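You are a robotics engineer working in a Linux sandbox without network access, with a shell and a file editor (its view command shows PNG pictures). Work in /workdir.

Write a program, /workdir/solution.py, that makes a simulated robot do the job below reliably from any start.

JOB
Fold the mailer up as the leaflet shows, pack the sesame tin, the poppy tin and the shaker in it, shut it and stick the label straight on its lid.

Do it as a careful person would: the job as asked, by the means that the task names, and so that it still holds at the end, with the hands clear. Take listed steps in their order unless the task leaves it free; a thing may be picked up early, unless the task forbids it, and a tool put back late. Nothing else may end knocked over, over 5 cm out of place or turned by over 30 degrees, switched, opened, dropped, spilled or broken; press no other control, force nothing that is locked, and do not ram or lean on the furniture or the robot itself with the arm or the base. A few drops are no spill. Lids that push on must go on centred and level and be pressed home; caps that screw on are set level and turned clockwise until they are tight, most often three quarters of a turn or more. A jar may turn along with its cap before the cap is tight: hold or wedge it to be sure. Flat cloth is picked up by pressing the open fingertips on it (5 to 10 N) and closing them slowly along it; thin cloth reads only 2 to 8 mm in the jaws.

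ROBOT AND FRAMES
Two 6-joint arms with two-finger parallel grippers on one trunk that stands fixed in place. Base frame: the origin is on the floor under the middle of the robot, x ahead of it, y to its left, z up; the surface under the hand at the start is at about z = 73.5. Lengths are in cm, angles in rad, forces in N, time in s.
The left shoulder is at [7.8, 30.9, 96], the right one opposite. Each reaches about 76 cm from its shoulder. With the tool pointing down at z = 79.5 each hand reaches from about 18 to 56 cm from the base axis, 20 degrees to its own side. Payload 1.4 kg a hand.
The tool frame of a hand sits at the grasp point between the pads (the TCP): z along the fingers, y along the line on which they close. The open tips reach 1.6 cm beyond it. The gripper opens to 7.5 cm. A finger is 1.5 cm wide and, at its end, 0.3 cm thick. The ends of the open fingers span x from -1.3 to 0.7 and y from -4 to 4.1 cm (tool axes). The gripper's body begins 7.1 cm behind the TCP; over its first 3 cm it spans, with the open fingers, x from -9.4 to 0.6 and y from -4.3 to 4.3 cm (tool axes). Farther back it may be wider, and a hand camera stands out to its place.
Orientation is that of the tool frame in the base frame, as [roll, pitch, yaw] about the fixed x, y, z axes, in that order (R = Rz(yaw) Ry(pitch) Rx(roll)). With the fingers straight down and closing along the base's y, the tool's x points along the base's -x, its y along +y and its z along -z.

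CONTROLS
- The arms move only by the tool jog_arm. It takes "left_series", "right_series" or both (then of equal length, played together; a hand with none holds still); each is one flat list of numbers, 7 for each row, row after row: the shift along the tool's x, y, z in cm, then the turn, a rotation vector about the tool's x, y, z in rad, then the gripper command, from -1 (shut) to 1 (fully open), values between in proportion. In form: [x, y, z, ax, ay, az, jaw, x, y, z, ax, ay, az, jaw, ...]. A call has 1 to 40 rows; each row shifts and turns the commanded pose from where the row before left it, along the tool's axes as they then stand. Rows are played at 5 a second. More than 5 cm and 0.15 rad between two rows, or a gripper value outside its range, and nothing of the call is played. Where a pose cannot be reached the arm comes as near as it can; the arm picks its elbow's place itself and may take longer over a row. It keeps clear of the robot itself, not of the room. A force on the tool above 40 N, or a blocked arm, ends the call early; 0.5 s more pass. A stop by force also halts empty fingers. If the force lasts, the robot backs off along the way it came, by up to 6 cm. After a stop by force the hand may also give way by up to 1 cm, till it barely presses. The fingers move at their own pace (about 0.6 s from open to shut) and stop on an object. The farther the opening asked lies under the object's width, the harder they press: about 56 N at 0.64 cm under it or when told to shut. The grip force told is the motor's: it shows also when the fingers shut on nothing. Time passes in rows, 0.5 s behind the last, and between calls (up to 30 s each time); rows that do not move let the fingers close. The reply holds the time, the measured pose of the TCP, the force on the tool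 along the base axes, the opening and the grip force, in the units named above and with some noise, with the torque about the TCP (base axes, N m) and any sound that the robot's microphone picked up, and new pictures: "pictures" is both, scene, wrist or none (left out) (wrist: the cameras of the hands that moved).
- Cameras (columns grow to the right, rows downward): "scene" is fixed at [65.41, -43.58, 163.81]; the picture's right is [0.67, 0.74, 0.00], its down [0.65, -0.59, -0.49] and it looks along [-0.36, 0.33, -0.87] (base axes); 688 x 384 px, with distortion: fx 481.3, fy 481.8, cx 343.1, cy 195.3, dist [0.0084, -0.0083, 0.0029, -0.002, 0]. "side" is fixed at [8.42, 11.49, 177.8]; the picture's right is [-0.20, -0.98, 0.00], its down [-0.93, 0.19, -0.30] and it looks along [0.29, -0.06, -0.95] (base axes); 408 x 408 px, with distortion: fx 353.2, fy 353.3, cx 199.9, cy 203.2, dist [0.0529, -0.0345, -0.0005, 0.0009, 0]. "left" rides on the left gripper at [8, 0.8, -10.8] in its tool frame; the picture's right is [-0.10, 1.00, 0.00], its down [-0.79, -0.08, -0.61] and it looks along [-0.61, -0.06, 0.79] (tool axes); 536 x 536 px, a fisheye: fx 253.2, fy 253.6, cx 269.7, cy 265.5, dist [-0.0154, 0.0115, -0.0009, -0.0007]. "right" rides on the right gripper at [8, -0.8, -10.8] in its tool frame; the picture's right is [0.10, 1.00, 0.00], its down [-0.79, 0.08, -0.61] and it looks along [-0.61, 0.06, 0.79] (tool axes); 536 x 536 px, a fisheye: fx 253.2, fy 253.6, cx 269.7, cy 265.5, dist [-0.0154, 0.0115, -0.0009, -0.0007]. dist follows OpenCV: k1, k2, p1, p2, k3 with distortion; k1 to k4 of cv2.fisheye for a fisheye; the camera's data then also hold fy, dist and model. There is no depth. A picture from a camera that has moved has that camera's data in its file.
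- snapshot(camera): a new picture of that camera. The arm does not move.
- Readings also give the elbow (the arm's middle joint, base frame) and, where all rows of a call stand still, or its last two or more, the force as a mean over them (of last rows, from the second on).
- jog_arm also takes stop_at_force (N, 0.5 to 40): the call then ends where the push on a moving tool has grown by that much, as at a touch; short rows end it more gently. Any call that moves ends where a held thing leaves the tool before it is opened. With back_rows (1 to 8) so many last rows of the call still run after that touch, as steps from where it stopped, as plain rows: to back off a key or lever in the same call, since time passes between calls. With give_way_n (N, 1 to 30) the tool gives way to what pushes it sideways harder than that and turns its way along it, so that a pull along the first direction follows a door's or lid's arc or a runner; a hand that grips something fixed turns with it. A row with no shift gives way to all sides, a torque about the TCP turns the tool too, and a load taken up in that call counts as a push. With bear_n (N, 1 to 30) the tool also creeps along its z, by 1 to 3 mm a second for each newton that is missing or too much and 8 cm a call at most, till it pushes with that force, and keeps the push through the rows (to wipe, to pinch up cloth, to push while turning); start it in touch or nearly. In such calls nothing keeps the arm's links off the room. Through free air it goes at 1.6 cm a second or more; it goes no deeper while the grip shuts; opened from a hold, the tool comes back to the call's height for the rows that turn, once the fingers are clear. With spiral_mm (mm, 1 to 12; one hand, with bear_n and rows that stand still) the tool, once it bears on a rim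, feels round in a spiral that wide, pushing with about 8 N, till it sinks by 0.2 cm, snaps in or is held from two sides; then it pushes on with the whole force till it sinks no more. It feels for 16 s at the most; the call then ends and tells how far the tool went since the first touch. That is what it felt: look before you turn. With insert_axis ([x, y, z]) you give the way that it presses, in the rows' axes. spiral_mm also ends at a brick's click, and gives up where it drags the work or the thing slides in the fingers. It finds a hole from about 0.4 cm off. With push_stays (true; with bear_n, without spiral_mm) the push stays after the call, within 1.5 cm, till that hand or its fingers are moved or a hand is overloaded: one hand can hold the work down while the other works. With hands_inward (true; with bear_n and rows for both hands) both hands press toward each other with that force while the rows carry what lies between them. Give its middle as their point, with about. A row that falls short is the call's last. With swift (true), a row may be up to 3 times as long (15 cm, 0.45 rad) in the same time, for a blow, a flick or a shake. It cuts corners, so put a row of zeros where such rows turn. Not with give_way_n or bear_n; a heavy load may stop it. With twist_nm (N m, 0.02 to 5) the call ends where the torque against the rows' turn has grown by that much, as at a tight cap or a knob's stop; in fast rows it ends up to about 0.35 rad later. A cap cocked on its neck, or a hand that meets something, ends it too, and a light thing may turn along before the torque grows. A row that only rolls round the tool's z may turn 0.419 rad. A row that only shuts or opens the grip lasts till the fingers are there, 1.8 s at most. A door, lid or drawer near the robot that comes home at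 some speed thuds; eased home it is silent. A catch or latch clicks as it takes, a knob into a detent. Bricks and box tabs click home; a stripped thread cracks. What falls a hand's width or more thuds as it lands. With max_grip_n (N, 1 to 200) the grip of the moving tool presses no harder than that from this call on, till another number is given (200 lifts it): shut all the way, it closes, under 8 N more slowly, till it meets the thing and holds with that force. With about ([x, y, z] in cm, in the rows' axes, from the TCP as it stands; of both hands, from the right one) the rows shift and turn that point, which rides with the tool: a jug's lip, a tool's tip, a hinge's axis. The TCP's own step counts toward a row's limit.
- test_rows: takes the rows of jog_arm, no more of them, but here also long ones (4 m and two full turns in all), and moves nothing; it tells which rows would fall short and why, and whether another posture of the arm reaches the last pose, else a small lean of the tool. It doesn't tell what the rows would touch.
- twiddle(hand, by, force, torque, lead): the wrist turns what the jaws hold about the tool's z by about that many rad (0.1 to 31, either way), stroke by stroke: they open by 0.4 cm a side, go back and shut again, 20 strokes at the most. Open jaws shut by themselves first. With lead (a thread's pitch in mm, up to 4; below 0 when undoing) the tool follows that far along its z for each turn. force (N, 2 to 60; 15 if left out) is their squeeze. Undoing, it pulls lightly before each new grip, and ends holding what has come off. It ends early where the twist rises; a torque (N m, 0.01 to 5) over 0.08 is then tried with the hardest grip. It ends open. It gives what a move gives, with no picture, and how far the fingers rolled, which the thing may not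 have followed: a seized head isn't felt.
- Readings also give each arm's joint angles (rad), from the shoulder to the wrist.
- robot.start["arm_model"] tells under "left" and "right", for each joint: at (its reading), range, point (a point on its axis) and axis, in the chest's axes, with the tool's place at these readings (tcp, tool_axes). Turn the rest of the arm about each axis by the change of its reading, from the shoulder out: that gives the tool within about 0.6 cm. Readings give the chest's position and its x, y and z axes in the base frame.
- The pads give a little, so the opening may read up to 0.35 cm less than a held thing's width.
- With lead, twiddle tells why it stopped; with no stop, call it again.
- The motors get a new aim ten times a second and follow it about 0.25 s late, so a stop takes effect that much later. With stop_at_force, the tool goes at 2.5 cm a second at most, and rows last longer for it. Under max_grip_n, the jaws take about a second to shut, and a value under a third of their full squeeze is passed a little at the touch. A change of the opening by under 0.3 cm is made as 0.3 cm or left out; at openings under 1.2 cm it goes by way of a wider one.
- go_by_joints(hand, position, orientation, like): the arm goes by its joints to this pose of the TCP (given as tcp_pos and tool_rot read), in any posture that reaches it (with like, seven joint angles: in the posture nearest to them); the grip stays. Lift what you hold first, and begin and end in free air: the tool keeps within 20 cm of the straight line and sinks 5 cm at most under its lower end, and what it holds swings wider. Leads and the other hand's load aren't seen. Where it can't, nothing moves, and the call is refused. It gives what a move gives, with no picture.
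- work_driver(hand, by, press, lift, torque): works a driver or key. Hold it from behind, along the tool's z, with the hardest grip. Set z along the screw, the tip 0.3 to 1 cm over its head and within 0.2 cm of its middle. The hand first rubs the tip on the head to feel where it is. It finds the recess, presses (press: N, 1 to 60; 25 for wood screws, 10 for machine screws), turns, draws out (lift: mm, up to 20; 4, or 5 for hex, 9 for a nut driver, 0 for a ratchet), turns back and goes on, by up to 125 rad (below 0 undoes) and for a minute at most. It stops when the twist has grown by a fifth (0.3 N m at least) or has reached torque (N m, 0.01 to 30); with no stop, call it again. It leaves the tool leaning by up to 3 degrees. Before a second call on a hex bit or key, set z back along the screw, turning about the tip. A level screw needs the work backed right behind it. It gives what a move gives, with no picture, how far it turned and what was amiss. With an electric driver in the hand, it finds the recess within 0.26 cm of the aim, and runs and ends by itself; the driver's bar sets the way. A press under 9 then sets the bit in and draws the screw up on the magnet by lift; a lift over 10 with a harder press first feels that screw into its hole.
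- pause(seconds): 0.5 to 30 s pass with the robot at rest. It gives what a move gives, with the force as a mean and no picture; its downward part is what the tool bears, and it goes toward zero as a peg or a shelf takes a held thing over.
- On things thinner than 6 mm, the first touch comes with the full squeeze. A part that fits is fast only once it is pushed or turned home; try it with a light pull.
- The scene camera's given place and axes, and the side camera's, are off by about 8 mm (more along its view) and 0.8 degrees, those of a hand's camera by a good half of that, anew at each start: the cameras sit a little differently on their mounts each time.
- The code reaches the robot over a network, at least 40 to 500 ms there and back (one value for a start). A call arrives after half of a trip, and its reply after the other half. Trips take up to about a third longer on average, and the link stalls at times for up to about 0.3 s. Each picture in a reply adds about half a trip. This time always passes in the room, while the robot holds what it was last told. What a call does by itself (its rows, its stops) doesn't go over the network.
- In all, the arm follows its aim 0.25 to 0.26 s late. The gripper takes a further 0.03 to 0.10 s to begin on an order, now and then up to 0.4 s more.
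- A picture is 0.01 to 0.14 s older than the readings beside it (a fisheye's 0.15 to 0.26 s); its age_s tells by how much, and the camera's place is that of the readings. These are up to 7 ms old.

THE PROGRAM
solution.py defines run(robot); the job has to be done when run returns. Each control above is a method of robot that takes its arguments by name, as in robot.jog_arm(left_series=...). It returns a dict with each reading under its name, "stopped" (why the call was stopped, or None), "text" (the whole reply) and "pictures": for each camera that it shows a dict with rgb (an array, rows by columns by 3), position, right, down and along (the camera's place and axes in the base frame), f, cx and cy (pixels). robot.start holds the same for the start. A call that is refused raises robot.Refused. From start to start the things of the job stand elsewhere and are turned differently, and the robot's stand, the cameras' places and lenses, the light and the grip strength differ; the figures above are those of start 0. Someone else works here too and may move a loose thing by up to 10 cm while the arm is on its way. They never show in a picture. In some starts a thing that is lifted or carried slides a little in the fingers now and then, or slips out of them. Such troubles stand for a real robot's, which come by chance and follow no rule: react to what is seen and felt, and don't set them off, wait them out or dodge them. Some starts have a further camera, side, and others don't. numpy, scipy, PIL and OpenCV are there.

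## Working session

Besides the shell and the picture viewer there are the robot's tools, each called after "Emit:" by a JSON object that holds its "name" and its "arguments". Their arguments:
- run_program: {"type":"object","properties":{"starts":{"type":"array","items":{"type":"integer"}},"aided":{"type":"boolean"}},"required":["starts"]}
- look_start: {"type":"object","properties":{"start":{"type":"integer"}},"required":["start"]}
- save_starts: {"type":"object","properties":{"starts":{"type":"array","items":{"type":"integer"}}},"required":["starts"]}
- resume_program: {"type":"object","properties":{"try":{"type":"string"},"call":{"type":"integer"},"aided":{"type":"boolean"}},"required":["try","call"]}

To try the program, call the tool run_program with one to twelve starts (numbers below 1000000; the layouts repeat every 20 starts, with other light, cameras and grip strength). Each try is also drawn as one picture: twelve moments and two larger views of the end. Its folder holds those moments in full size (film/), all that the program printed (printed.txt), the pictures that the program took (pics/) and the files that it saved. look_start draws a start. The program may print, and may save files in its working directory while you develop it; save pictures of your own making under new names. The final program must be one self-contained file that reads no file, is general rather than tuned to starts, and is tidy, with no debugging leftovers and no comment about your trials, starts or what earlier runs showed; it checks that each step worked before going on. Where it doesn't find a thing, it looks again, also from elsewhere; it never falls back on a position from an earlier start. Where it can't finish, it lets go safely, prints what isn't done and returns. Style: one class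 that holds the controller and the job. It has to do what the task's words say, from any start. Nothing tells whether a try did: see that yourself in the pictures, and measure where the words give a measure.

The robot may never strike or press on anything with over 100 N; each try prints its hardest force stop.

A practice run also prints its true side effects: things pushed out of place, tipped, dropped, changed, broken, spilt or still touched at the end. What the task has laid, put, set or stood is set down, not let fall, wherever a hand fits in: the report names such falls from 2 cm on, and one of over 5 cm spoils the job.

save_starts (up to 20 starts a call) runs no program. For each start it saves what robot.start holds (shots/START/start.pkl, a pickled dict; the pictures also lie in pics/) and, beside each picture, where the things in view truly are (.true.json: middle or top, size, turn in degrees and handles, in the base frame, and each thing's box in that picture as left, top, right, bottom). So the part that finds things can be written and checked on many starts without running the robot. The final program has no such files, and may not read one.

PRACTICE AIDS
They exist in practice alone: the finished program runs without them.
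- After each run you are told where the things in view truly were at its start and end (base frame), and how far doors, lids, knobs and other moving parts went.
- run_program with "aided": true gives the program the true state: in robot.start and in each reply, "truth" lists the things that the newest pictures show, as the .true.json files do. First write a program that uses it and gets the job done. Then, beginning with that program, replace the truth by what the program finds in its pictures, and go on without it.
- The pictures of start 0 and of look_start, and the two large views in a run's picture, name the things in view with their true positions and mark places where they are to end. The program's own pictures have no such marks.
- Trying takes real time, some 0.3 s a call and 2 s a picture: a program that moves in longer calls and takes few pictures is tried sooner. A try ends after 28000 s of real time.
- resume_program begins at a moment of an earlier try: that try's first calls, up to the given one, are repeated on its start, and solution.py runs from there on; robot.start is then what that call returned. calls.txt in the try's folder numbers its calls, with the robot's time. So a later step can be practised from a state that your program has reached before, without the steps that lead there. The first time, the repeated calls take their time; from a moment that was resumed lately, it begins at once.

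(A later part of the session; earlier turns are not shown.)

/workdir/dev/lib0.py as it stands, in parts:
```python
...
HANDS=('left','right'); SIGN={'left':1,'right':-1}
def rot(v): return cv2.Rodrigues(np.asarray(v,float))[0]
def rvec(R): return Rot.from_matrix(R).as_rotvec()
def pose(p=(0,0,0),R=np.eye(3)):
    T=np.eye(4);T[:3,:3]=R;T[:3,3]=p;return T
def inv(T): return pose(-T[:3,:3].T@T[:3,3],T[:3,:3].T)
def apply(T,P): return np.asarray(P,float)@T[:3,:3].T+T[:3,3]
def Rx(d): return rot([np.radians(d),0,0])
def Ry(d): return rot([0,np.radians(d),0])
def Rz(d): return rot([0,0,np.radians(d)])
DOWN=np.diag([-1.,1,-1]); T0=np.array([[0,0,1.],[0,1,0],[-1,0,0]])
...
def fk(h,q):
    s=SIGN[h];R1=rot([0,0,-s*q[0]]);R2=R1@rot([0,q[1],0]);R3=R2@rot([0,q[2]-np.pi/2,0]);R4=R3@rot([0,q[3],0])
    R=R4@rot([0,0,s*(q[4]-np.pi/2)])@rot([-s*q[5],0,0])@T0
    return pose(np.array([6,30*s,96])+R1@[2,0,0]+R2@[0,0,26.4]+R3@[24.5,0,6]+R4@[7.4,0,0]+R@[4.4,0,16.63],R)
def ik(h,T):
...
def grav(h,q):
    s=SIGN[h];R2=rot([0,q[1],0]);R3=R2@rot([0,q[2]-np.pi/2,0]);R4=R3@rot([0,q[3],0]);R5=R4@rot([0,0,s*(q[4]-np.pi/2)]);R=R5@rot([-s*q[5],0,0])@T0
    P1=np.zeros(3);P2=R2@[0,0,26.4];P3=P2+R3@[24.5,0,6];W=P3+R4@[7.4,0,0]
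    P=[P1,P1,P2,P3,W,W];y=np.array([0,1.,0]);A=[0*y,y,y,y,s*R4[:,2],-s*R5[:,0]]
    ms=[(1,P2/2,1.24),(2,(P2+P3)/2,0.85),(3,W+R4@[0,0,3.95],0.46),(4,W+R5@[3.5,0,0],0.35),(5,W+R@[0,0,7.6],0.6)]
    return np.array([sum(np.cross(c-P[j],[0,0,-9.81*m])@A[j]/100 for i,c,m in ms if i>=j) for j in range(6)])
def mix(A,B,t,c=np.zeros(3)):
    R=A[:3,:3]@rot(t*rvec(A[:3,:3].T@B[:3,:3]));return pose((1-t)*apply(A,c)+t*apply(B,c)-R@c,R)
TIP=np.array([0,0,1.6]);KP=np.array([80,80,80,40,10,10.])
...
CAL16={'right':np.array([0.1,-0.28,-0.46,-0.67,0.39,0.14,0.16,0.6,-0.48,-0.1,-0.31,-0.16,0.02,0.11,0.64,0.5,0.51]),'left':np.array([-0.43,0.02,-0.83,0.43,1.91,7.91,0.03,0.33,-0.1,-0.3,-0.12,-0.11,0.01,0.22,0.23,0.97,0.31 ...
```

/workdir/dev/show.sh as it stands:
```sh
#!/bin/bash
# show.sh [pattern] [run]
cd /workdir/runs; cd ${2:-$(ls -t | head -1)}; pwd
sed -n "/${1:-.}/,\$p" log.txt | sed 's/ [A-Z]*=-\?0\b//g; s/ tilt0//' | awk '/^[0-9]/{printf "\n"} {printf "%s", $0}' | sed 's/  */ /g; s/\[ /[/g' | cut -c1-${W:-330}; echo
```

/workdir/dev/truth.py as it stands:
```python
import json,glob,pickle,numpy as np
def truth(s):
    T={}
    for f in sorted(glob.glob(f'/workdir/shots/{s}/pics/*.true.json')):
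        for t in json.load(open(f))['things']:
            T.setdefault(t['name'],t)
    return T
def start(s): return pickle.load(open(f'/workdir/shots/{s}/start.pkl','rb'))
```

```bash
cd /workdir/dev; sed -n '1,/^TIP=/p' lib0.py > lib1.py; cat >> lib1.py <<'E'
L,RT='left','right';OTHER={L:RT,RT:L};X,Y,Z=np.eye(3)
BAND=np.array([4,11,10,8,5,4])*1e-3;SAG=np.array([1,-3,9,-6,0,2])*1e-3
def sin(a): return np.sin(np.radians(a))
def cos(a): return np.cos(np.radians(a))
def ori(head=0,pitch=0,lean=0): return Rz(head)@Rx(lean)@Ry(-pitch)@DOWN
class Dev:
    def __init__(s,robot,cal=None,frame=None):
        s.robot=robot;s.r=robot.start;s.cal=cal or {h:np.zeros(17) for h in HANDS};s.B=frame if frame is not None else np.eye(4)
        s.cmd={h:s.read(h) for h in HANDS};s.m=1;s.steps=[]
        s.now={h:dict(T=s.true(h),w=(s.r[h+'_width'] if s.r[h+'_grasp_force']<5 else 0),F=np.zeros(3),c=TIP,v=3) for h in HANDS};s.last=dict(s.now)
        s.q={h:ik(h,s.true(h))[0] for h in HANDS};s.drag={h:np.zeros(6) for h in HANDS}
        s.n=0;s.f=open('log.txt','w');s.keep=[];s.ang={};s.mem={}
    def restore(s,path,n):
        s.__dict__.update(pickle.load(open(path,'rb'))[n]);s.steps=[];s.last=dict(s.now)
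    def log(s,*a): print(*a,file=s.f,flush=True)
    def read(s,h): return pose(s.r[h+'_tcp_pos'],Rot.from_euler('xyz',s.r[h+'_tool_rot']).as_matrix())
    def dq(s,h,q): x=s.cal[h];return np.radians(x[:6]+np.r_[0,x[12:17]]*grav(h,q))
    def true(s,h): q,_=ik(h,s.read(h));return fk(h,q+s.dq(h,q))
    def hand(s,h): return h if s.m>0 else OTHER[h]
    def loc(s,h,c=None): h=s.hand(h);return apply(inv(s.B)@s.true(h),s.now[h]['c'] if c is None else c)*[1,s.m,1]
    def tr(s,n): return [t for t in s.r['truth'] if t['name']==n][0]
    def reframe(s): t=s.tr('mailer');s.B=pose([*t['centre'][:2],73.5],Rz(t['yaw']+90))
    def to(s,h,p=None,R=None,w=None,F=(0,0,0),c=None,v=3,also=False):
        h=s.hand(h);M=np.diag([1.,s.m,1]);A=s.last[h];B=s.B[:3,:3]
        c=A['c'] if c is None else M@np.array(c,float);R=A['T'][:3,:3] if R is None else B@M@R@M
        p=apply(A['T'],c) if p is None else apply(s.B,M@np.array(p,float))
        s.last[h]=dict(T=pose(p-R@c,R),w=A['w'] if w is None else w,F=B@M@np.array(F,float),c=c,v=v)
        if not also: s.steps.append({})
        s.steps[-1][h]=s.last[h]
    def hold(s,n=1): s.steps+=[{}]*n
    def rows(s):
        hands=sorted({h for st in s.steps for h in st});cur=dict(s.now);out=[]
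        for st in s.steps:
            n=1
            for h,b in st.items():
                a=cur[h];n=max(n,np.linalg.norm(apply(b['T'],b['c'])-apply(a['T'],b['c']))/b['v'],np.linalg.norm(rvec(a['T'][:3,:3].T@b['T'][:3,:3]))/0.12,np.linalg.norm(b['F']-a['F'])/7,abs(b['w']-a['w'])/2.5)
            n=int(np.ceil(n-1e-6))
            for i in range(1,n+1):
                t=i/n;out.append({h:dict(st[h],T=mix(cur[h]['T'],st[h]['T'],t,st[h]['c']),w=cur[h]['w']*(1-t)+st[h]['w']*t,F=cur[h]['F']*(1-t)+st[h]['F']*t) if h in st else cur[h] for h in hands})
            cur.update(st)
        s.steps=[];return out
    def command(s,h,a):
        q,m=ik(h,a['T']);s.worst=min(s.worst,(m,h,tuple(q.round(2))));p=apply(a['T'],a['c'])
        J=np.array([(apply(fk(h,q+e*1e-4),a['c'])-p)*100 for e in np.eye(6)]) if m>0 else np.zeros((6,3))
        s.drag[h]=np.clip(s.drag[h]+(q-s.q[h])*1.5,-BAND,BAND);s.q[h]=q
        return fk(h,q-s.dq(h,q)+J@a['F']/KP+SAG+.7*s.drag[h])
    def play(s,tag='',pics='none',**kw):
        P=s.rows()
        for k in range(0,len(P),40):
            a={h+'_series':[] for h in P[0]};s.worst=(9,);big=0
            for row in P[k:k+40]:
                for h,b in row.items():
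                    C=s.command(h,b);d=inv(s.cmd[h])@C;s.cmd[h]=C;s.now[h]=b;t=rvec(d[:3,:3]);big=max(big,np.linalg.norm(t)/.149,np.linalg.norm(d[:3,3])/4.99)
                    a[h+'_series']+=[round(float(x),5) for x in(*d[:3,3],*t,min(1,b['w']/3.75-1))]
            s.r=s.robot.jog_arm(**a,pictures=pics if k+40>=len(P) else 'none',**kw,**({'swift':True} if big>1 else {}));s.n+=1
            extra=[l for l in s.r['text'].split('\n') if not l.startswith(('left_','right_','chest','time','stops so')) and 'allow' not in l]
            s.log(s.n,tag,'t',round(s.r['time']),*[e[:120] for e in extra],*(['LIMIT',*s.worst[1:2],np.array(s.worst[2])] if s.worst[0]<.03 else []))
            for h in P[0]:
                b=s.now[h];p=apply(inv(s.B)@s.true(h),b['c']);s.log('   ',h[0],p,'e',p-apply(inv(s.B)@b['T'],b['c']),'F',np.round(s.r[h+'_wrist_force']).astype(int),'w',round(s.r[h+'_width'],1))
            for h in HANDS:
                if s.r['stopped'] or h+' hand out of reach' in s.r['text']: s.cmd[h]=s.read(h);s.now[h]=dict(s.now[h],T=s.true(h),F=np.zeros(3))
            s.state(tag)
            if s.r['stopped']: break
        s.last=dict(s.now);return s.r
    def snap(s,c,tag=''):
        r=s.robot.snapshot(camera=s.hand(c) if c in HANDS else c);s.n+=1;s.r={**s.r,**r};s.log(s.n,'snap',c,tag);s.state(tag)
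    def state(s,tag=''):
        short=lambda n:''.join(w[0] for w in n.split()[1:]).upper();A={}
        for t in s.r.get('truth') or []:
            if t['name']=='mailer': A['M']=f"{t['centre']}{t['yaw']+90:.0f}/{t['tilt']:.0f}".replace(' ','')
            if 'now' in t: A[short(t['name'])]=int(round(t['now']))
        s.log('      ',*[f'{k}={v}' for k,v in sorted(A.items()) if s.ang.get(k,0)!=v]);s.ang.update(A)
        s.keep.append((s.n,tag,s.r,dict(s.cmd)));s.mem[s.n]=pickle.loads(pickle.dumps({k:s.__dict__[k] for k in('cal','B','cmd','now','q','drag','n','ang')}))
    def save(s): pickle.dump(s.keep,open('keep.pkl','wb'));pickle.dump(s.mem,open('mem.pkl','wb'))
E
tail -1 lib0.py >> lib1.py
cat >> lib1.py <<'E'
def run(robot):
    d=Dev(robot,CAL16,pose([28.3,-1.7,73.5],Rz(1.35)))
    if RESUME:
        import base64;d.__dict__.update(pickle.loads(base64.b64decode(RESUME)));d.last=dict(d.now)
    try: job(d)
    finally: d.save()
RESUME=None
E
cat > dry.py <<'E'
"""dry run of ../solution.py with a perfect robot: checks limits, table / plate / hand-hand clearance"""
import sys,os,pickle,importlib.util,numpy as np
from scipy.spatial import cKDTree
from lib1 import *
from truth import start,truth
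def cyl(c,ax,r,h,n=12,m=3):
    ax=np.array(ax,float);a=np.cross(ax,[.3,.5,.8]);a/=np.linalg.norm(a);b=np.cross(ax,a)
    return np.array([np.array(c)+r*(np.cos(t)*a+np.sin(t)*b)+z*ax for t in np.linspace(0,6.283,n,endpoint=False) for z in np.linspace(-h,h,m)])
def box(lo,hi,n=4): return np.stack(np.meshgrid(*[np.linspace(a,b,n) for a,b in zip(lo,hi)]),-1).reshape(-1,3)
def parts(h,T,w):
    f=[]
    for z in np.linspace(1.6,-5,12):
        x0=np.interp(-z,[-1.6,1,2.8,3.3,5],[-.4,-3,-6,-8.5,-8.5]);t=.15+.32*(1.6-z)
        f+=[(x,sg*y,z) for x in np.linspace(x0,.6,5) for y in(w/2,min(w/2+t,6)) for sg in(1,-1)]
    q,_=ik(h,T);s=SIGN[h];R1=rot([0,0,-s*q[0]]);R2=R1@rot([0,q[1],0]);R3=R2@rot([0,q[2]-np.pi/2,0]);R4=R3@rot([0,q[3],0])
    P2=np.array([6,30*s,96])+R1@[2,0,0]+R2@[0,0,26.4];P3=P2+R3@[24.5,0,6];W=P3+R4@[7.4,0,0]
    return dict(finger=apply(T,f),body=apply(T,np.r_[box([-9.5,-4.3,-10],[.6,4.3,-5]),cyl([-4.4,0,-12],Z,2.9,3)]),cam=apply(T,box([6.3,-2+.8*s,-13.5],[10,2+.8*s,-10],3)),
        wrist=np.r_[cyl(W+R4@[0,0,4],R4[:,2],3.2,3.5),cyl(P3,R4[:,1],3.2,3.5),cyl((P2+P3)/2,(P3-P2)/25.2,3,12.6,m=8)])
class Fake:
    class Refused(Exception): pass
    def __init__(s,n,at=None):
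        s.start=at or start(n);s.start.setdefault('truth',list(truth(n).values()));s.r=dict(s.start);s.n=0;s.hist=[]
        s.T={h:pose(s.r[h+'_tcp_pos'],Rot.from_euler('xyz',s.r[h+'_tool_rot']).as_matrix()) for h in HANDS};s.r.update(text='',stopped=None)
    def jog_arm(s,swift=False,**k):
        rows={h:np.reshape(k[h+'_series'],(-1,7)) for h in HANDS if h+'_series' in k};n=len(next(iter(rows.values())));s.n+=1
        for i in range(n):
            for h in rows:
                r=rows[h][i];assert np.linalg.norm(r[:3])<=5*(3 if swift else 1) and np.linalg.norm(r[3:6])<=.15*(3 if swift else 1),r
                s.T[h]=s.T[h]@pose(r[:3],rot(r[3:6]));s.r[h+'_width']=(r[6]+1)*3.75
                s.r[h+'_tcp_pos']=s.T[h][:3,3];s.r[h+'_tool_rot']=Rot.from_matrix(s.T[h][:3,:3]).as_euler('xyz')
        s.r['time']+=n*.2+.7;return dict(s.r)
    def snapshot(s,camera): s.n+=1;return dict(s.r)
    def pause(s,seconds): s.n+=1;return dict(s.r)
def check(now,P):
    w={}
    def note(k,v): w[k]=min(w.get(k,99),v)
    cur=dict(now)
    for row in P[::2]+P[-1:]:
        cur.update(row);G={h:parts(h,cur[h]['T'],cur[h]['w']) for h in HANDS}
        for h in row:
            for k,p in G[h].items():
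                if k!='finger': note(h[0]+k+'-table',p[:,2].min()-73.5)
                note(h[0]+k+'-plate',np.linalg.norm(np.maximum(0,np.c_[p[:,0]-13,p[:,2]-89,85-p[:,2]]),axis=1).min())
        for a,p in G[L].items():
            t=cKDTree(p)
            for b,q in G[RT].items(): note(a+'-'+b,t.query(q)[0].min())
    return ' '.join(f'{k}:{v:.1f}' for k,v in w.items() if v<2)
if __name__=='__main__':
    sp=importlib.util.spec_from_file_location('sol','/workdir/solution.py');m=importlib.util.module_from_spec(sp);sp.loader.exec_module(m)
    os.makedirs('/tmp/dry',exist_ok=True);os.chdir('/tmp/dry')
    rows=m.Dev.rows;play=m.Dev.play
    def r2(s): P=rows(s);s.warn=check(s.now,P);return P
    def p2(s,tag='',*a,**k):
        r=play(s,tag,*a,**k)
        if s.warn: print(s.n,tag,s.warn)
        return r
    m.Dev.rows=r2;m.Dev.play=p2;true=m.Dev.true;m.Dev.true=lambda s,h:s.now[h]['T'] if hasattr(s,'now') else true(s,h)
    f=Fake(int(sys.argv[1]) if len(sys.argv)>1 else 16);m.run(f);print('calls',f.n,'time',round(f.r['time']));os.system('grep LIMIT log.txt')
E
cat > mk.sh <<'E'
#!/bin/bash
# mk.sh exp.py [run call] : build solution.py (optionally with saved controller state) and dry-run it
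cd /workdir/dev; cat lib1.py prim.py $1 > ../solution.py
[ -n "$2" ] && python3 -c "
import pickle,base64,glob
print('RESUME=',base64.b64encode(pickle.dumps(pickle.load(open(glob.glob('../runs/$2*/mem.pkl')[0],'rb'))[$3])))" >> ../solution.py
python3 dry.py
E
cat > prim.py <<'E'
def pin(d,p,R,w=5,F=22,z=.28,h=RT,up=9):
    p=np.array([*p,z]);d.to(h,p+up*Z,R,w,c=TIP);d.to(h,p+1.2*Z);d.to(h,p,v=.6);d.to(h,F=-F*Z)
def unpin(d,h=RT,up=9):
    p=apply(inv(d.B)@d.last[d.hand(h)]['T'],TIP)*[1,d.m,1];d.to(h);d.to(h,p+up*Z,c=TIP)
def flick(d,hinge,out,reach,R,side,F,top=55,w=4,hold=22,step=14,tag=''):
    hinge=np.array([*hinge,0.]);out=np.array([*out,0.]);c=[0,side*w/2,1.6];p=hinge+(reach+.6)*out
    d.to(L,p+8*Z,R,w,c=c);d.to(L,p+1.2*Z);d.to(L,p-.1*Z,v=.5);d.to(L,F=-5*Z);d.play('touch '+tag);z=d.loc(L)[2]
    d.to(L,hinge+reach*out+z*Z,F=-3*Z-2*out,v=.4);d.to(L,F=-2*Z-F*out);d.to(RT,F=-hold*Z+.6*F*out,also=True);d.hold(1)
    for a in np.linspace(0,top,int(np.ceil(top/step))+1)[1:]:
        r=cos(a)*out+sin(a)*Z;d.to(L,hinge+reach*r+z*Z,F=-F*r+1.5*(cos(a)*Z-sin(a)*out))
    d.play('flick')
    d.to(L,hinge+(reach+2)*r);d.to(RT,F=-hold*Z,also=True);d.play('off')
def arc(d,hinge,out,r,angles,v=2,h=L,lift=.28):
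    hinge=np.array([*hinge,0.]);out=np.array([*out,0.])
    for a in angles: d.to(h,hinge+r*(cos(a)*out+sin(a)*Z)+.28*Z+lift*(sin(a)*out-cos(a)*Z),v=v)
E
cat > e2.py <<'E'
def job(d):
    # left wing
    d.to(L,[15,22,14],ori(0,20));pin(d,(13.5,-2),ori(30,22));d.play('pin')
    flick(d,(19,9.73),(0,1),4.97,ori(0,20,-6),1,11,tag='wing')
    d.to(L,[18,17,3],ori(0,20,-25));d.to(L,[18,17,.5]);arc(d,(18,9.73),(0,1),4,[8,30,50,70,90]);d.to(L,R=ori(0,20,-10));arc(d,(18,9.73),(0,1),4,[110,130,150,165]);d.play('fold')
    arc(d,(18,9.73),(0,1),4,[180]);d.to(L,F=-6*Z);d.play('press')
    arc(d,(18,9.73),(0,1),4,[160,130,100,70]);d.to(L,[18,14,9]);d.play('free')
    # left side
    unpin(d);pin(d,(0,-5),ori(40,15));d.play('pin')
    flick(d,(0,17),(0,1),6,ori(0,10,-6),1,14,top=70,tag='side')
    d.to(L,[0,24,9]);d.to(L,[-11,8,10],ori(-90,15,-6));d.play('over')
    flick(d,(-5.65,6),(-1,0),5.75,ori(-90,15,6),-1,18,hold=25,tag='front')
    d.to(L,[-13,6,4],ori(-90,15,15));d.to(L,[-13,6,.5]);arc(d,(-5.65,6),(-1,0),4.7,[8,30,50,70,90]);d.play('fold');arc(d,(-5.65,6),(-1,0),4.7,[110,125]);d.play('fold')
    arc(d,(-5.65,6),(-1,0),4.7,[100,70,40]);d.to(L,[-10,8,10]);d.play('free','both')
E
chmod +x mk.sh; ./mk.sh e2.py
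```

```text
5 fold finger-finger:0.2 finger-body:0.4 body-finger:0.8 body-body:0.4 body-wrist:1.3 wrist-wrist:1.5
6 press finger-finger:0.3 finger-body:1.2 body-finger:0.6 body-body:0.5 body-wrist:1.5 wrist-wrist:1.1
7 free finger-finger:0.2 finger-body:0.4 body-finger:0.8 body-body:0.2 body-wrist:1.4 wrist-wrist:1.4
12 over lfinger-plate:0.0 lbody-plate:1.3
13 touch front lfinger-plate:0.0 lbody-plate:0.0
14 flick lbody-plate:0.0 finger-body:1.5 body-body:1.9
15 off lbody-plate:1.7 finger-body:1.9
16 fold lfinger-plate:0.0 lbody-plate:0.0 lcam-plate:0.0 lwrist-plate:1.1 finger-body:1.7 body-body:1.3
17 fold finger-finger:1.3 finger-body:0.7 body-body:0.5 body-wrist:1.0
18 free lfinger-plate:1.3 lbody-plate:0.4 finger-body:0.8 body-body:0.4 body-wrist:1.9
calls 18 time 48
```

```bash
cd /workdir/dev; cat > prim.py <<'E'
def tilted(head,tilt,toward): return Rz(toward)@Ry(-tilt)@Rz(head-toward)@DOWN
def pin(d,p,R,w=0,F=22,z=.28,h=RT,up=9):
    p=np.array([*p,z]);d.to(h,p+up*Z,R,w,c=TIP);d.to(h,p+1.2*Z);d.to(h,p,v=.6);d.to(h,F=-F*Z)
def unpin(d,h=RT,up=9):
    p=apply(inv(d.B)@d.last[d.hand(h)]['T'],TIP)*[1,d.m,1];d.to(h);d.to(h,p+up*Z,c=TIP)
def flick(d,hinge,out,reach,R,side,F,top=55,w=4,hold=22,step=14,tag=''):
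    hinge=np.array([*hinge,0.]);out=np.array([*out,0.]);c=[.5,side*w/2,1.6];p=hinge+(reach+.7)*out
    d.to(L,p+6*Z,R,w,c=c);d.to(L,p+1.2*Z);d.to(L,p-.1*Z,v=.5);d.to(L,F=-5*Z);d.play('touch '+tag);z=d.loc(L)[2]
    d.to(L,hinge+reach*out+z*Z,F=-3*Z-2*out,v=.4);d.to(L,F=-2*Z-F*out);d.to(RT,F=-hold*Z+.6*F*out,also=True);d.hold(1)
    for a in np.linspace(0,top,int(np.ceil(top/step))+1)[1:]:
        r=cos(a)*out+sin(a)*Z;d.to(L,hinge+reach*r+z*Z,F=-F*r+1.5*(cos(a)*Z-sin(a)*out))
    d.play('flick')
    d.to(L,hinge+(reach+2)*r);d.to(RT,F=-hold*Z,also=True);d.play('off')
def arc(d,hinge,out,r,angles,v=2,h=L,lift=.28,R=None):
    hinge=np.array([*hinge,0.]);out=np.array([*out,0.])
    for a in angles: d.to(h,hinge+r*(cos(a)*out+sin(a)*Z)+.28*Z+lift*(sin(a)*out-cos(a)*Z),R,v=v)
E
cat > e2.py <<'E'
def job(d):
    d.to(L,[0,8,12],tilted(20,20,-45),0);d.to(RT,[0,-8,12],tilted(-20,20,45),0,also=True)
    for p,F,v in(([0,8,1.2],0,3),([0,8,.28],0,.6),([0,8,.28],10,3),([4,8,.28],10,1)):
        d.to(L,p,F=-F*Z+(4*X if p[0] else 0),v=v);d.to(RT,np.array(p)*[1,-1,1],F=-F*Z+(4*X if p[0] else 0),v=v,also=True)
    d.play('drag');unpin(d,L);unpin(d);d.play('up');d.reframe()
    d.to(L,[15,22,14],ori(0,20));pin(d,(14,-3),tilted(0,25,33));d.play('pin')
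    flick(d,(19,9.73),(0,1),4.97,ori(0,20,-6),1,11,tag='wing')
    unpin(d);pin(d,(-1,-5),tilted(0,25,40));d.play('pin');d.reframe()
    flick(d,(0,17),(0,1),6,ori(0,10,-6),1,14,top=70,tag='side')
    d.to(L,[0,24,9]);d.to(L,[-10,8,7],ori(-90,25,6));d.play('over');d.reframe()
    flick(d,(-5.65,8),(-1,0),5.75,ori(-90,25,6),-1,18,hold=25,tag='front')
    d.to(L,[-5,16,10]);R=ori(0,15,-48);d.to(L,[18,17,8],R,0,c=TIP);d.to(L,[18,16,.5]);d.to(L,[18,12,.5],v=1);d.play('under wing')
    d.to(L,[17.5,8,2],v=1);d.play('under lid','both')
    arc(d,(5.65,8),(1,0),8,[25]);arc(d,(5.65,8),(1,0),7,[40,55,70]);d.play('fold')
    arc(d,(5.65,8),(1,0),7,[85]);d.play('fold','scene')
    arc(d,(5.65,8),(1,0),7,[60,40,25]);d.play('free')
    unpin(d);pin(d,(0,-19),tilted(0,25,30),F=25);d.play('pin')
    arc(d,(5.65,8),(1,0),7,[40,55,70,85]);d.play('fold')
    for r,a in((6.3,100),(5.5,115),(4.8,130)): arc(d,(5.65,8),(1,0),r,[a])
    d.play('fold','scene')
    arc(d,(5.65,8),(1,0),4.6,[145,160]);d.play('fold')
    arc(d,(5.65,8),(1,0),4.6,[178]);d.to(L,F=-6*Z);d.play('press','scene')
    arc(d,(5.65,8),(1,0),4.6,[160,140,120]);arc(d,(5.65,8),(1,0),7,[100,80,60]);d.to(L,[10,20,9]);d.play('free','scene')
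E
./mk.sh e2.py
```

```text
1 drag lcam-plate:1.3 rcam-plate:1.8
7 pin rcam-plate:0.0
9 flick rcam-plate:0.4
10 off rcam-plate:0.4
11 over lfinger-plate:0.0 lbody-plate:0.0 lcam-plate:0.0
12 touch front lfinger-plate:0.0 lbody-plate:0.0
13 flick lfinger-plate:1.1 lbody-plate:0.0 rcam-plate:0.4
14 off lfinger-plate:1.9 lbody-plate:1.8 rcam-plate:0.4
15 under wing lbody-table:1.5
16 under lid lbody-table:1.8
20 pin rcam-plate:0.0
24 press lbody-table:1.7
calls 25 time 67
```

Emit:
{"name": "run_program", "arguments": {"starts": [16], "aided": true}}

```text
start 16: the program ran to its end; ended at 52 s after 26 calls; force stops 2, the hardest at 41 N; side effects: none; picture: runs/010_start16/film.png
truly, at the start (base frame, cm): mailer middle [28.3, -1.7, 73.6], turned -89.0 degrees; sesame tin middle [66.3, 25.2, 74.7], turned -146.0 degrees; mailer inside top [28.7, -1.7, 73.8], turned -89.0 degrees; poppy tin middle [54.9, 18.0, 74.7], turned -46.0 degrees; shaker middle [45.6, 27.9, 75.2], turned 151.0 degrees; label middle [48.3, -29.9, 81.0], turned -102.0 degrees; mailer left inner wall middle [27.8, 18.5, 73.6], turned to 0.0 degrees (shut 90.0, open 0.0); mailer left wall top middle [27.9, 15.3, 73.6], turned to 0.0 degrees (shut 90.0, open 0.0); mailer left back ear middle [36.4, 11.5, 73.6], turned to 0.0 degrees (shut 90.0, open 0.0); mailer left outer wall middle [28.0, 12.1, 73.6], turned to 0.0 degrees (shut 90.0, open 0.0); mailer left lid wing middle [45.0, 10.5, 73.6], turned to 0.0 degrees (shut 90.0, open 0.0); mailer right outer wall middle [28.6, -15.4, 73.6], turned to 0.0 degrees (shut 90.0, open 0.0); mailer right front ear middle [20.2, -14.9, 73.6], turned to -0.0 degrees (shut 90.0, open 0.0); mailer front wall middle [19.8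, -1.9, 73.6], turned to -0.0 degrees (shut 90.0, open 0.0); mailer right wall top middle [28.7, -18.7, 73.6], turned to 0.0 degrees (shut 90.0, open 0.0); mailer left front ear middle [19.6, 11.1, 73.6], turned to -0.0 degrees (shut 90.0, open 0.0)
truly, at the end (base frame, cm): mailer middle [32.0, -1.2, 73.7], turned -86.0 degrees; sesame tin middle [66.3, 25.2, 74.7], turned -146.0 degrees; mailer inside top [32.4, -1.2, 73.8], turned -86.0 degrees; poppy tin middle [54.9, 18.1, 74.7], turned -47.0 degrees; shaker middle [45.7, 28.7, 75.2], turned 151.0 degrees; label middle [48.3, -29.9, 81.0], turned -102.0 degrees; mailer front wall middle [23.5, -1.9, 73.7], turned to 0.2 degrees (shut 90.0, open 0.0); mailer right front ear middle [24.6, -14.8, 73.7], turned to 0.0 degrees (shut 90.0, open 0.0); mailer right outer wall middle [33.1, -14.9, 73.7], turned to 0.0 degrees (shut 90.0, open 0.0); mailer left back ear middle [39.4, 12.4, 73.7], turned to 0.0 degrees (shut 90.0, open 0.0); mailer left inner wall middle [30.5, 18.9, 73.7], turned to 0.1 degrees (shut 90.0, open 0.0); mailer right wall top middle [33.3, -18.2, 73.7], turned to -0.0 degrees (shut 90.0, open 0.0); mailer left wall top middle [30.7, 15.7, 73.7], turned to 0.1 degrees (shut 90.0, open 0.0); mailer left lid wing middle [48.1, 11.9, 73.7], turned to 0.0 degrees (shut 90.0, open 0.0); mailer left outer wall middle [31.0, 12.5, 73.7], turned to 0.0 degrees (shut 90.0, open 0.0); mailer right inner wall middle [33.6, -21.3, 73.7], turned to -0.1 degrees (shut 90.0, open 0.0)
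truly, parts that move: mailer left inner wall turns from 90 (shut) to 0 (open) degrees: 0 at the start, 0 to 0.1 on the way, 0.1 at the end; mailer left wall top turns from 90 (shut) to 0 (open) degrees: 0 at the start, 0 to 0.1 on the way, 0.1 at the end; mailer left back ear turns from 90 (shut) to 0 (open) degrees: 0 at the start, 0 to 0.1 on the way, 0 at the end; mailer left outer wall turns from 90 (shut) to 0 (open) degrees: 0 at the start, 0 to 0 on the way, 0 at the end; mailer left lid wing turns from 90 (shut) to 0 (open) degrees: 0 at the start, 0 to 0.1 on the way, 0 at the end; mailer right outer wall turns from 90 (shut) to 0 (open) degrees: 0 at the start, 0 to 0.4 on the way, 0 at the end; mailer right front ear turns from 90 (shut) to 0 (open) degrees: -0 at the start, -0 to -0 on the way, 0 at the end; mailer front wall turns from 90 (shut) to 0 (open) degrees: -0 at the start, -0 to 0.4 on the way, 0.2 at the end
```

```bash
cd /workdir/dev; sed -i 's/ | sed .s. \[A-Z\]\*=-.?0.b..g; s. tilt0...//' show.sh; cat show.sh | tail -1; ./show.sh
```

```text
sed -n "/${1:-.}/,\$p" log.txt | awk '/^[0-9]/{printf "\n"} {printf "%s", $0}' | sed 's/  */ /g; s/\[ /[/g' | cut -c1-${W:-330}; echo
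/workdir/runs/010_start16

1 drag t 3 left hand out of reach, approached as far as the arm can: row 11 (row 11: the arm would meet the robot's body; short by right hand out of reach, approached as far as the arm can: row 11 (row 11: the arm would meet the robot's body; short by l [-0.5 8.2 3.3] e [-4.5 0.2 3. ] F [0 1 0] w 0.0 r [-0.2 -8.2 2.4] e [-4.2 -0
2 up t 4 right hand out of reach, approached as far as the arm can: row 1 (row 1: the arm would meet the robot's body; short by 0 l [-0.9 8.6 2.9] e [-0.4 0.4 -9.4] F [-1 1 0] w 0.0 r [-0.2 -8.3 2.4] e [0. -0. -9.] F [0 1 2] w 0.0 
3 pin t 4 right hand out of reach, approached as far as the arm can: row 1 (row 1: the arm would meet the robot's body; short by 0 l [1.3 10.5 2.9] e [-13.7 -11.5 -11.1] F [3 -2 -1] w 0.0 r [-0.1 -8.3 2.4] e [-14.1 -5.3 2.1] F [-1 0 3] w 0.0 
4 touch wing t 6 stopped in row 5 (left hand): the force on the tool passed its limit at 40 N (the readings are from after the stop); the l [4.5 5.8 0.4] e [-14.5 -9.6 0.5] F [2 -1 1] w 4.0 M=[29.9,-4.2,73.6]0/0
5 flick t 15 l [16.6 13.2 0.2] e [-1.4 -0.9 -0.2] F [-5 0 2] w 4.0 r [-0.4 -8.3 2.3] e [-0.3 -0.1 -0.1] F [1 0 -1] w 0.0 M=[34.4,0.0,73.7]-12/0
6 flick t 16 right hand out of reach, approached as far as the arm can: row 4 (row 4: the arm would meet the robot's body; short by 1 l [17.9 13.1 0.3] e [-1.1 0.5 -4.2] F [6 -2 -1] w 4.0 r [-0.4 -8.4 2.3] e [-0.3 -0.1 -0.1] F [2 2 0] w 0.0 M=[34.9,0.5,73.7]-13/0
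7 off t 17 right hand out of reach, approached as far as the arm can: row 1 (row 1: the arm would meet the robot's body; short by 1 l [18.2 14.1 0.3] e [-0.8 0.4 -5.4] F [-2 -1 -1] w 4.0 r [-0.4 -8.3 2.3] e [0. 0. 0.] F [0 1 -1] w 0.0 M=[35.0,0.7,73.7]-13/0
8 pin t 20 right hand out of reach, approached as far as the arm can: row 10 (row 10: the arm would meet the robot's body; short by r [-1. -4.9 4.8] e [-0. 0.1 4.5] F [0 0 0] w 0.0 M=[35.0,0.7,73.6]-13/0
9 touch side t 22 stopped in row 11 (left hand): the force on the tool passed its limit at 41 N (the readings are from after the stop); th l [-0.8 23.5 0.2] e [-0.8 -0.2 0.3] F [1 1 3] w 4.0 M=[33.1,2.0,73.6]-3/0
10 flick t 24 right hand out of reach, approached as far as the arm can: row 5 (row 5: the arm would meet the robot's body; short by 0 l [-0.1 20.8 -0.1] e [-0.1 1.7 -5.9] F [-1 4 8] w 4.0 r [-6.1 -9. 4.6] e [-0.4 -0.2 -0.2] F [1 0 0] w 0.0 
11 off t 25 right hand out of reach, approached as far as the arm can: row 1 (row 1: the arm would meet the robot's body; short by 1 l [-0. 20.5 0. ] e [-0. 0.8 -7.5] F [3 0 2] w 4.0 r [-6.1 -9. 4.6] e [0. 0. 0.] F [0 0 1] w 0.0 
12 over t 29 l [-9.5 8.5 1. ] e [0.5 0.5 -6. ] F [3 2 4] w 4.0 M=[32.5,0.3,73.7]2/0
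13 touch front t 30 left hand out of reach, approached as far as the arm can: row 2 (row 2: the arm would meet the robot's body; short by 1. l [-9.3 10.3 0.5] e [2.8 2.3 0.6] F [3 1 7] w 4.0 M=[32.4,-0.6,73.7]6/0
14 flick t 31 left hand out of reach, approached as far as the arm can: row 1 (row 1: the arm would meet the robot's body; short by 0. l [-9.3 10.3 0.5] e [-0.3 2.3 -4.7] F [1 1 5] w 4.0 r [-5.9 -7. 4.5] e [-0.2 -0.1 -0.1] F [2 2 0] w 0.0 
15 off t 31 left hand out of reach, approached as far as the arm can: row 1 (row 1: the arm would meet the robot's body; short by 1. right hand out of reach, approached as far as the arm can: row 1 (row 1: the arm would meet the robot's body; short by 1 l [-9.3 10.3 0.5] e [0.8 2.3 -5.9] F [2 2 7] w 4.0 r [-5.9 -6.9 4.5] e [-0.2
16 under wing t 37 l [16.9 11.8 0.1] e [-1.1 -0.2 -0.4] F [1 1 3] w 0.0 M=[32.3,-0.6,73.7]6/0
17 under lid t 39 l [15.9 8. 0.3] e [-1.6 0. -1.7] F [3 0 -1] w 0.0 M=[32.0,-1.2,73.7]4/0
18 fold t 41 l [6.8 8.2 5.3] e [-1.5 0.2 -1.5] F [8 0 -6] w 0.0 
19 fold t 42 l [5. 8.2 5.8] e [-1.6 0.2 -1.4] F [7 -1 -5] w 0.0 
20 free t 44 l [10.7 8.2 1.3] e [-1.4 0.2 -1.7] F [-4 0 2] w 0.0 
21 pin t 44 right hand out of reach, approached as far as the arm can: row 1 (row 1: the arm would meet the robot's body; short by 0 r [-5.9 -6.9 4.5] e [-5.9 12.1 4.2] F [1 1 0] w 0.0 
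22 fold t 46 l [5. 8.2 5.8] e [-1.5 0.2 -1.4] F [5 0 -4] w 0.0 
23 fold t 47 l [1.1 8.3 2.9] e [-1.7 0.3 -1.2] F [2 2 5] w 0.0 
24 fold t 48 l [-0.4 8.3 1. ] e [-1.8 0.3 -1.1] F [2 1 3] w 0.0 
25 press t 49 l [-0.5 8.2 0.2] e [-1.6 0.2 -0.6] F [-4 3 12] w 0.0 M=[32.0,-1.2,73.6]4/0
26 free t 52 l [8.9 20. 7.7] e [-1.1 -0. -1.3] F [0 -1 -3] w 0.0 M=[32.0,-1.2,73.7]4/0
```

View /workdir/runs/010_start16/film.png

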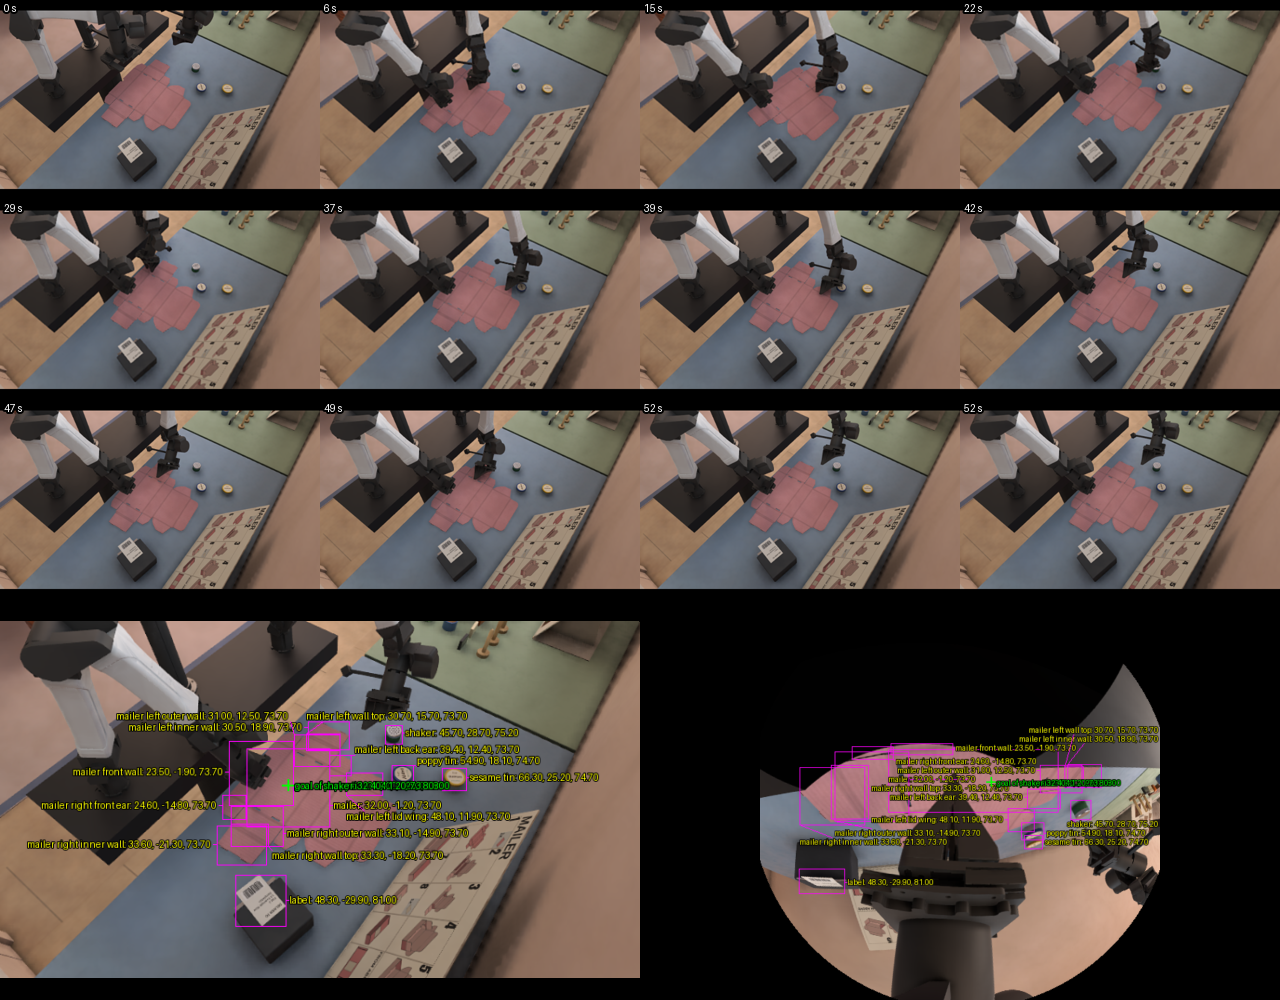

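```bash
cd /workdir/dev; python3 -c "
import pickle
K=pickle.load(open('../runs/010_start16/keep.pkl','rb'))
for k in K[:2]: print([l for l in k[2]['text'].split('\n') if 'reach' in l])
from truth import *
s=start(16);print(s.keys());print({k:(v if k not in('left','right') else list(v)) for k,v in s['arm_model'].items()})
"; grep -l test_rows ../runs/*/calls.txt
```

```text
["left hand out of reach, approached as far as the arm can: row 11 (row 11: the arm would meet the robot's body; short by 2.1 cm and 0.0 rad)", "right hand out of reach, approached as far as the arm can: row 11 (row 11: the arm would meet the robot's body; short by 1.5 cm and 0.0 rad)"]
["right hand out of reach, approached as far as the arm can: row 1 (row 1: the arm would meet the robot's body; short by 0.5 cm and 0.0 rad)"]
dict_keys(['stopped', 'text', 'time', 'left_tcp_pos', 'left_tool_rot', 'left_wrist_force', 'left_ft_torque', 'left_width', 'left_grasp_force', 'left_joint angles', 'left_elbow', 'right_tcp_pos', 'right_tool_rot', 'right_wrist_force', 'right_ft_torque', 'right_width', 'right_grasp_force', 'right_joint angles', 'right_elbow', 'chest position', 'chest axes', 'pictures', 'arm_model'])
{'left': ['at', 'range', 'point', 'axis', 'slides', 'tcp', 'tool_axes'], 'right': ['at', 'range', 'point', 'axis', 'slides', 'tcp', 'tool_axes']}
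../runs/002_start0/calls.txt
```

```bash
cd /workdir/runs/002_start0; grep -n test_rows calls.txt | cut -c1-400; grep -i -n "row" printed.txt | cut -c1-600 | head -8
```

```text
17:17 34.8 s test_rows
64:{'stopped': None, 'text': 'left hand would fall short: row 2 (row 2: joint 4 at its end (1 is at the shoulder); short by 44.2 cm and 0.0 rad; no clear posture reaches the last pose from here)', 'left hand would fall short': 'row 2 (row 2: joint 4 at its end (1 is at the shoulder); short by 44.2 cm and 0.0 rad; no clear posture reaches the last pose from here)', 'truth': [{'name': 'mailer', 'centre': [27.8, -11.0, 73.6], 'size': [21.6, 11.3, 0.3], 'yaw': -102.0, 'tilt': 0, 'foot_top_z': [73.5, 73.8]}, {'name': 'sesame tin', 'centre': [54.9, 8.4, 74.7], 'size': [5.4, 5.4, 2.4], 'yaw': 28.0, '
```

```bash
cd /workdir/dev; cat > e3.py <<'E'
def job(d):
    import time
    g=np.random.default_rng(1);out=[];t0=time.time()
    def probe(h,A,B,w):
        rows=[];C=d.cmd[h]
        for T in(A,B): e=inv(C)@T;rows+=[*e[:3,3],*rvec(e[:3,:3]),w];C=T
        try: t=d.robot.test_rows(**{h+'_series':[float(x) for x in rows]})['text']
        except Exception as e: t=repr(e)
        out.append((h,A,B,w,d.read(OTHER[h]),t));pickle.dump(out,open('probe.pkl','wb'))
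    def sample(p,dp):
        while 1:
            R=tilted(g.uniform(-110,60),g.uniform(0,45),g.uniform(-100,20));P=p();A=pose(P,R);B=pose(P+dp,R)
            if min(ik(L,mix(A,B,t))[1] for t in(0,.2,.4,.6,.75))>.05 and min(ik(L,mix(d.cmd[L],A,t))[1] for t in np.linspace(0,1,9))>0: return A,B
    d.to(RT,[10,-35,22],ori(0,20));d.to(L,[8,28,16],ori(-20,20),0,also=True);d.play()
    for i in range(90): probe(L,*sample(lambda:np.array([42,g.uniform(-3,22),g.choice([g.uniform(75,82),g.uniform(75,95)])]),np.array([-30,0,0])),-1)
    d.log(time.time()-t0)
    for R in(tilted(0,20,40),tilted(40,15,40),ori(0,20,40)):
        d.to(RT,[10,-4,3],R,0);d.play()
        for i in range(25): probe(L,*sample(lambda:np.array([g.uniform(32,46),24,g.uniform(75,86)]),np.array([0,-30,0])),-1)
    d.log(time.time()-t0)
E
./mk.sh e3.py
```

```text
calls 4 time 11
```

Emit:
{"name": "run_program", "arguments": {"starts": [16], "aided": true}}

```text
start 16: the program ran to its end; ended at 20 s after 169 calls; force stops 0; side effects: none; picture: runs/011_start16/film.png
truly, at the start (base frame, cm): mailer middle [28.3, -1.7, 73.6], turned -89.0 degrees; sesame tin middle [66.3, 25.2, 74.7], turned -146.0 degrees; mailer inside top [28.7, -1.7, 73.8], turned -89.0 degrees; poppy tin middle [54.9, 18.0, 74.7], turned -46.0 degrees; shaker middle [45.6, 27.9, 75.2], turned 151.0 degrees; label middle [48.3, -29.9, 81.0], turned -102.0 degrees; mailer left inner wall middle [27.8, 18.5, 73.6], turned to 0.0 degrees (shut 90.0, open 0.0); mailer left wall top middle [27.9, 15.3, 73.6], turned to 0.0 degrees (shut 90.0, open 0.0); mailer left back ear middle [36.4, 11.5, 73.6], turned to 0.0 degrees (shut 90.0, open 0.0); mailer left outer wall middle [28.0, 12.1, 73.6],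 turned to 0.0 degrees (shut 90.0, open 0.0); mailer left lid wing middle [45.0, 10.5, 73.6], turned to 0.0 degrees (shut 90.0, open 0.0); mailer right outer wall middle [28.6, -15.4, 73.6], turned to 0.0 degrees (shut 90.0, open 0.0); mailer right front ear middle [20.2, -14.9, 73.6], turned to -0.0 degrees (shut 90.0, open 0.0); mailer front wall middle [19.8, -1.9, 73.6], turned to -0.0 degrees (shut 90.0, open 0.0); mailer right wall top middle [28.7, -18.7, 73.6], turned to 0.0 degrees (shut 90.0, open 0.0); mailer left front ear middle [19.6, 11.1, 73.6], turned to -0.0 degrees (shut 90.0, open 0.0)
truly, at the end (base frame, cm): mailer middle [28.3, -1.7, 73.6], turned -89.0 degrees; sesame tin middle [66.3, 25.2, 74.7], turned -146.0 degrees; mailer inside top [28.7, -1.7, 73.8], turned -89.0 degrees; poppy tin middle [54.9, 18.0, 74.7], turned -46.0 degrees; shaker middle [45.6, 27.9, 75.2], turned 151.0 degrees; label middle [48.3, -29.9, 81.0], turned -102.0 degrees; mailer back wall middle [36.9, -1.5, 73.6], turned to -0.0 degrees (shut 90.0, open 0.0); mailer right back ear middle [37.0, -14.5, 73.6], turned to 0.0 degrees (shut 90.0, open 0.0); mailer lid middle [45.2, -1.3, 73.6], turned to -0.0 degrees (shut 90.0, open 0.0); mailer right lid wing middle [45.6, -13.1, 73.6], turned to 0.0 degrees (shut 90.0, open 0.0); mailer right outer wall middle [28.6, -15.4, 73.6], turned to 0.0 degrees (shut 90.0, open 0.0); mailer right wall top middle [28.7, -18.7, 73.6], turned to 0.0 degrees (shut 90.0, open 0.0); mailer tuck flap middle [53.3, -1.1, 73.6], turned to -0.0 degrees (shut 90.0, open 0.0); mailer right inner wall middle [28.8, -21.9, 73.6], turned to 0.0 degrees (shut 90.0, open 0.0); mailer front wall middle [19.8, -1.9, 73.6], turned to -0.0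 degrees (shut 90.0, open 0.0); mailer left back ear middle [36.4, 11.5, 73.6], turned to 0.0 degrees (shut 90.0, open 0.0)
truly, parts that move: mailer left inner wall turns from 90 (shut) to 0 (open) degrees: 0 at the start, 0 to 0 on the way, 0 at the end; mailer left wall top turns from 90 (shut) to 0 (open) degrees: 0 at the start, 0 to 0 on the way, 0 at the end; mailer left back ear turns from 90 (shut) to 0 (open) degrees: 0 at the start, 0 to 0 on the way, 0 at the end; mailer left outer wall turns from 90 (shut) to 0 (open) degrees: 0 at the start, 0 to 0 on the way, 0 at the end; mailer left lid wing turns from 90 (shut) to 0 (open) degrees: 0 at the start, 0 to 0 on the way, 0 at the end; mailer right outer wall turns from 90 (shut) to 0 (open) degrees: 0 at the start, 0 to 0 on the way, 0 at the end; mailer right front ear turns from 90 (shut) to 0 (open) degrees: -0 at the start, -0 to -0 on the way, -0 at the end; mailer front wall turns from 90 (shut) to 0 (open) degrees: -0 at the start, -0 to -0 on the way, -0 at the end
```

```bash
cd /workdir/dev; ./show.sh; python3 -c "
import pickle,re,collections,glob
P=pickle.load(open(glob.glob('../runs/011*/probe.pkl')[0],'rb'))
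print(collections.Counter(re.sub(r'short by.*','',p[-1]) for p in P));print(P[0][-1]);print(P[-1][-1])"
```

```text
/workdir/runs/011_start16

1 t 3 l [7.9 27.9 15.8] e [-0.1 -0.1 -0.2] F [7 0 0] w 0.0 r [9.9 -34.9 21.7] e [-0.1 0.1 -0.3] F [-5 1 -3] w 7.5 M=[28.3,-1.7,73.6]1/0
31.607914686203003
2 t 11 r [9.9 -4. 3. ] e [-0.1 -0. -0. ] F [-4 -3 3] w 0.0 
3 t 14 r [9.9 -4. 3. ] e [-0.1 0. 0. ] F [2 1 0] w 0.0 
4 t 18 r [9.7 -4.1 3. ] e [-0.3 -0.1 0. ] F [1 -1 5] w 0.0 
60.65288186073303

Counter({"left hand would fall short: row 2 (row 2: the arm would meet the robot's body; ": 77, 'left hand would fall short: row 2 (row 2: the arm would meet the other arm; ': 54, 'every row is in reach': 33, 'left hand would fall short: row 2 (row 2: joint 6 at its end (1 is at the shoulder); ': 1})
left hand would fall short: row 2 (row 2: the arm would meet the robot's body; short by 14.7 cm and 0.0 rad; no clear posture reaches the last pose from here)
left hand would fall short: row 2 (row 2: the arm would meet the other arm; short by 0.7 cm and 0.0 rad; no clear posture reaches the last pose from here; it does with the tool turned by [-0.244, 0.07, -0.052] rad about the base axes)
```

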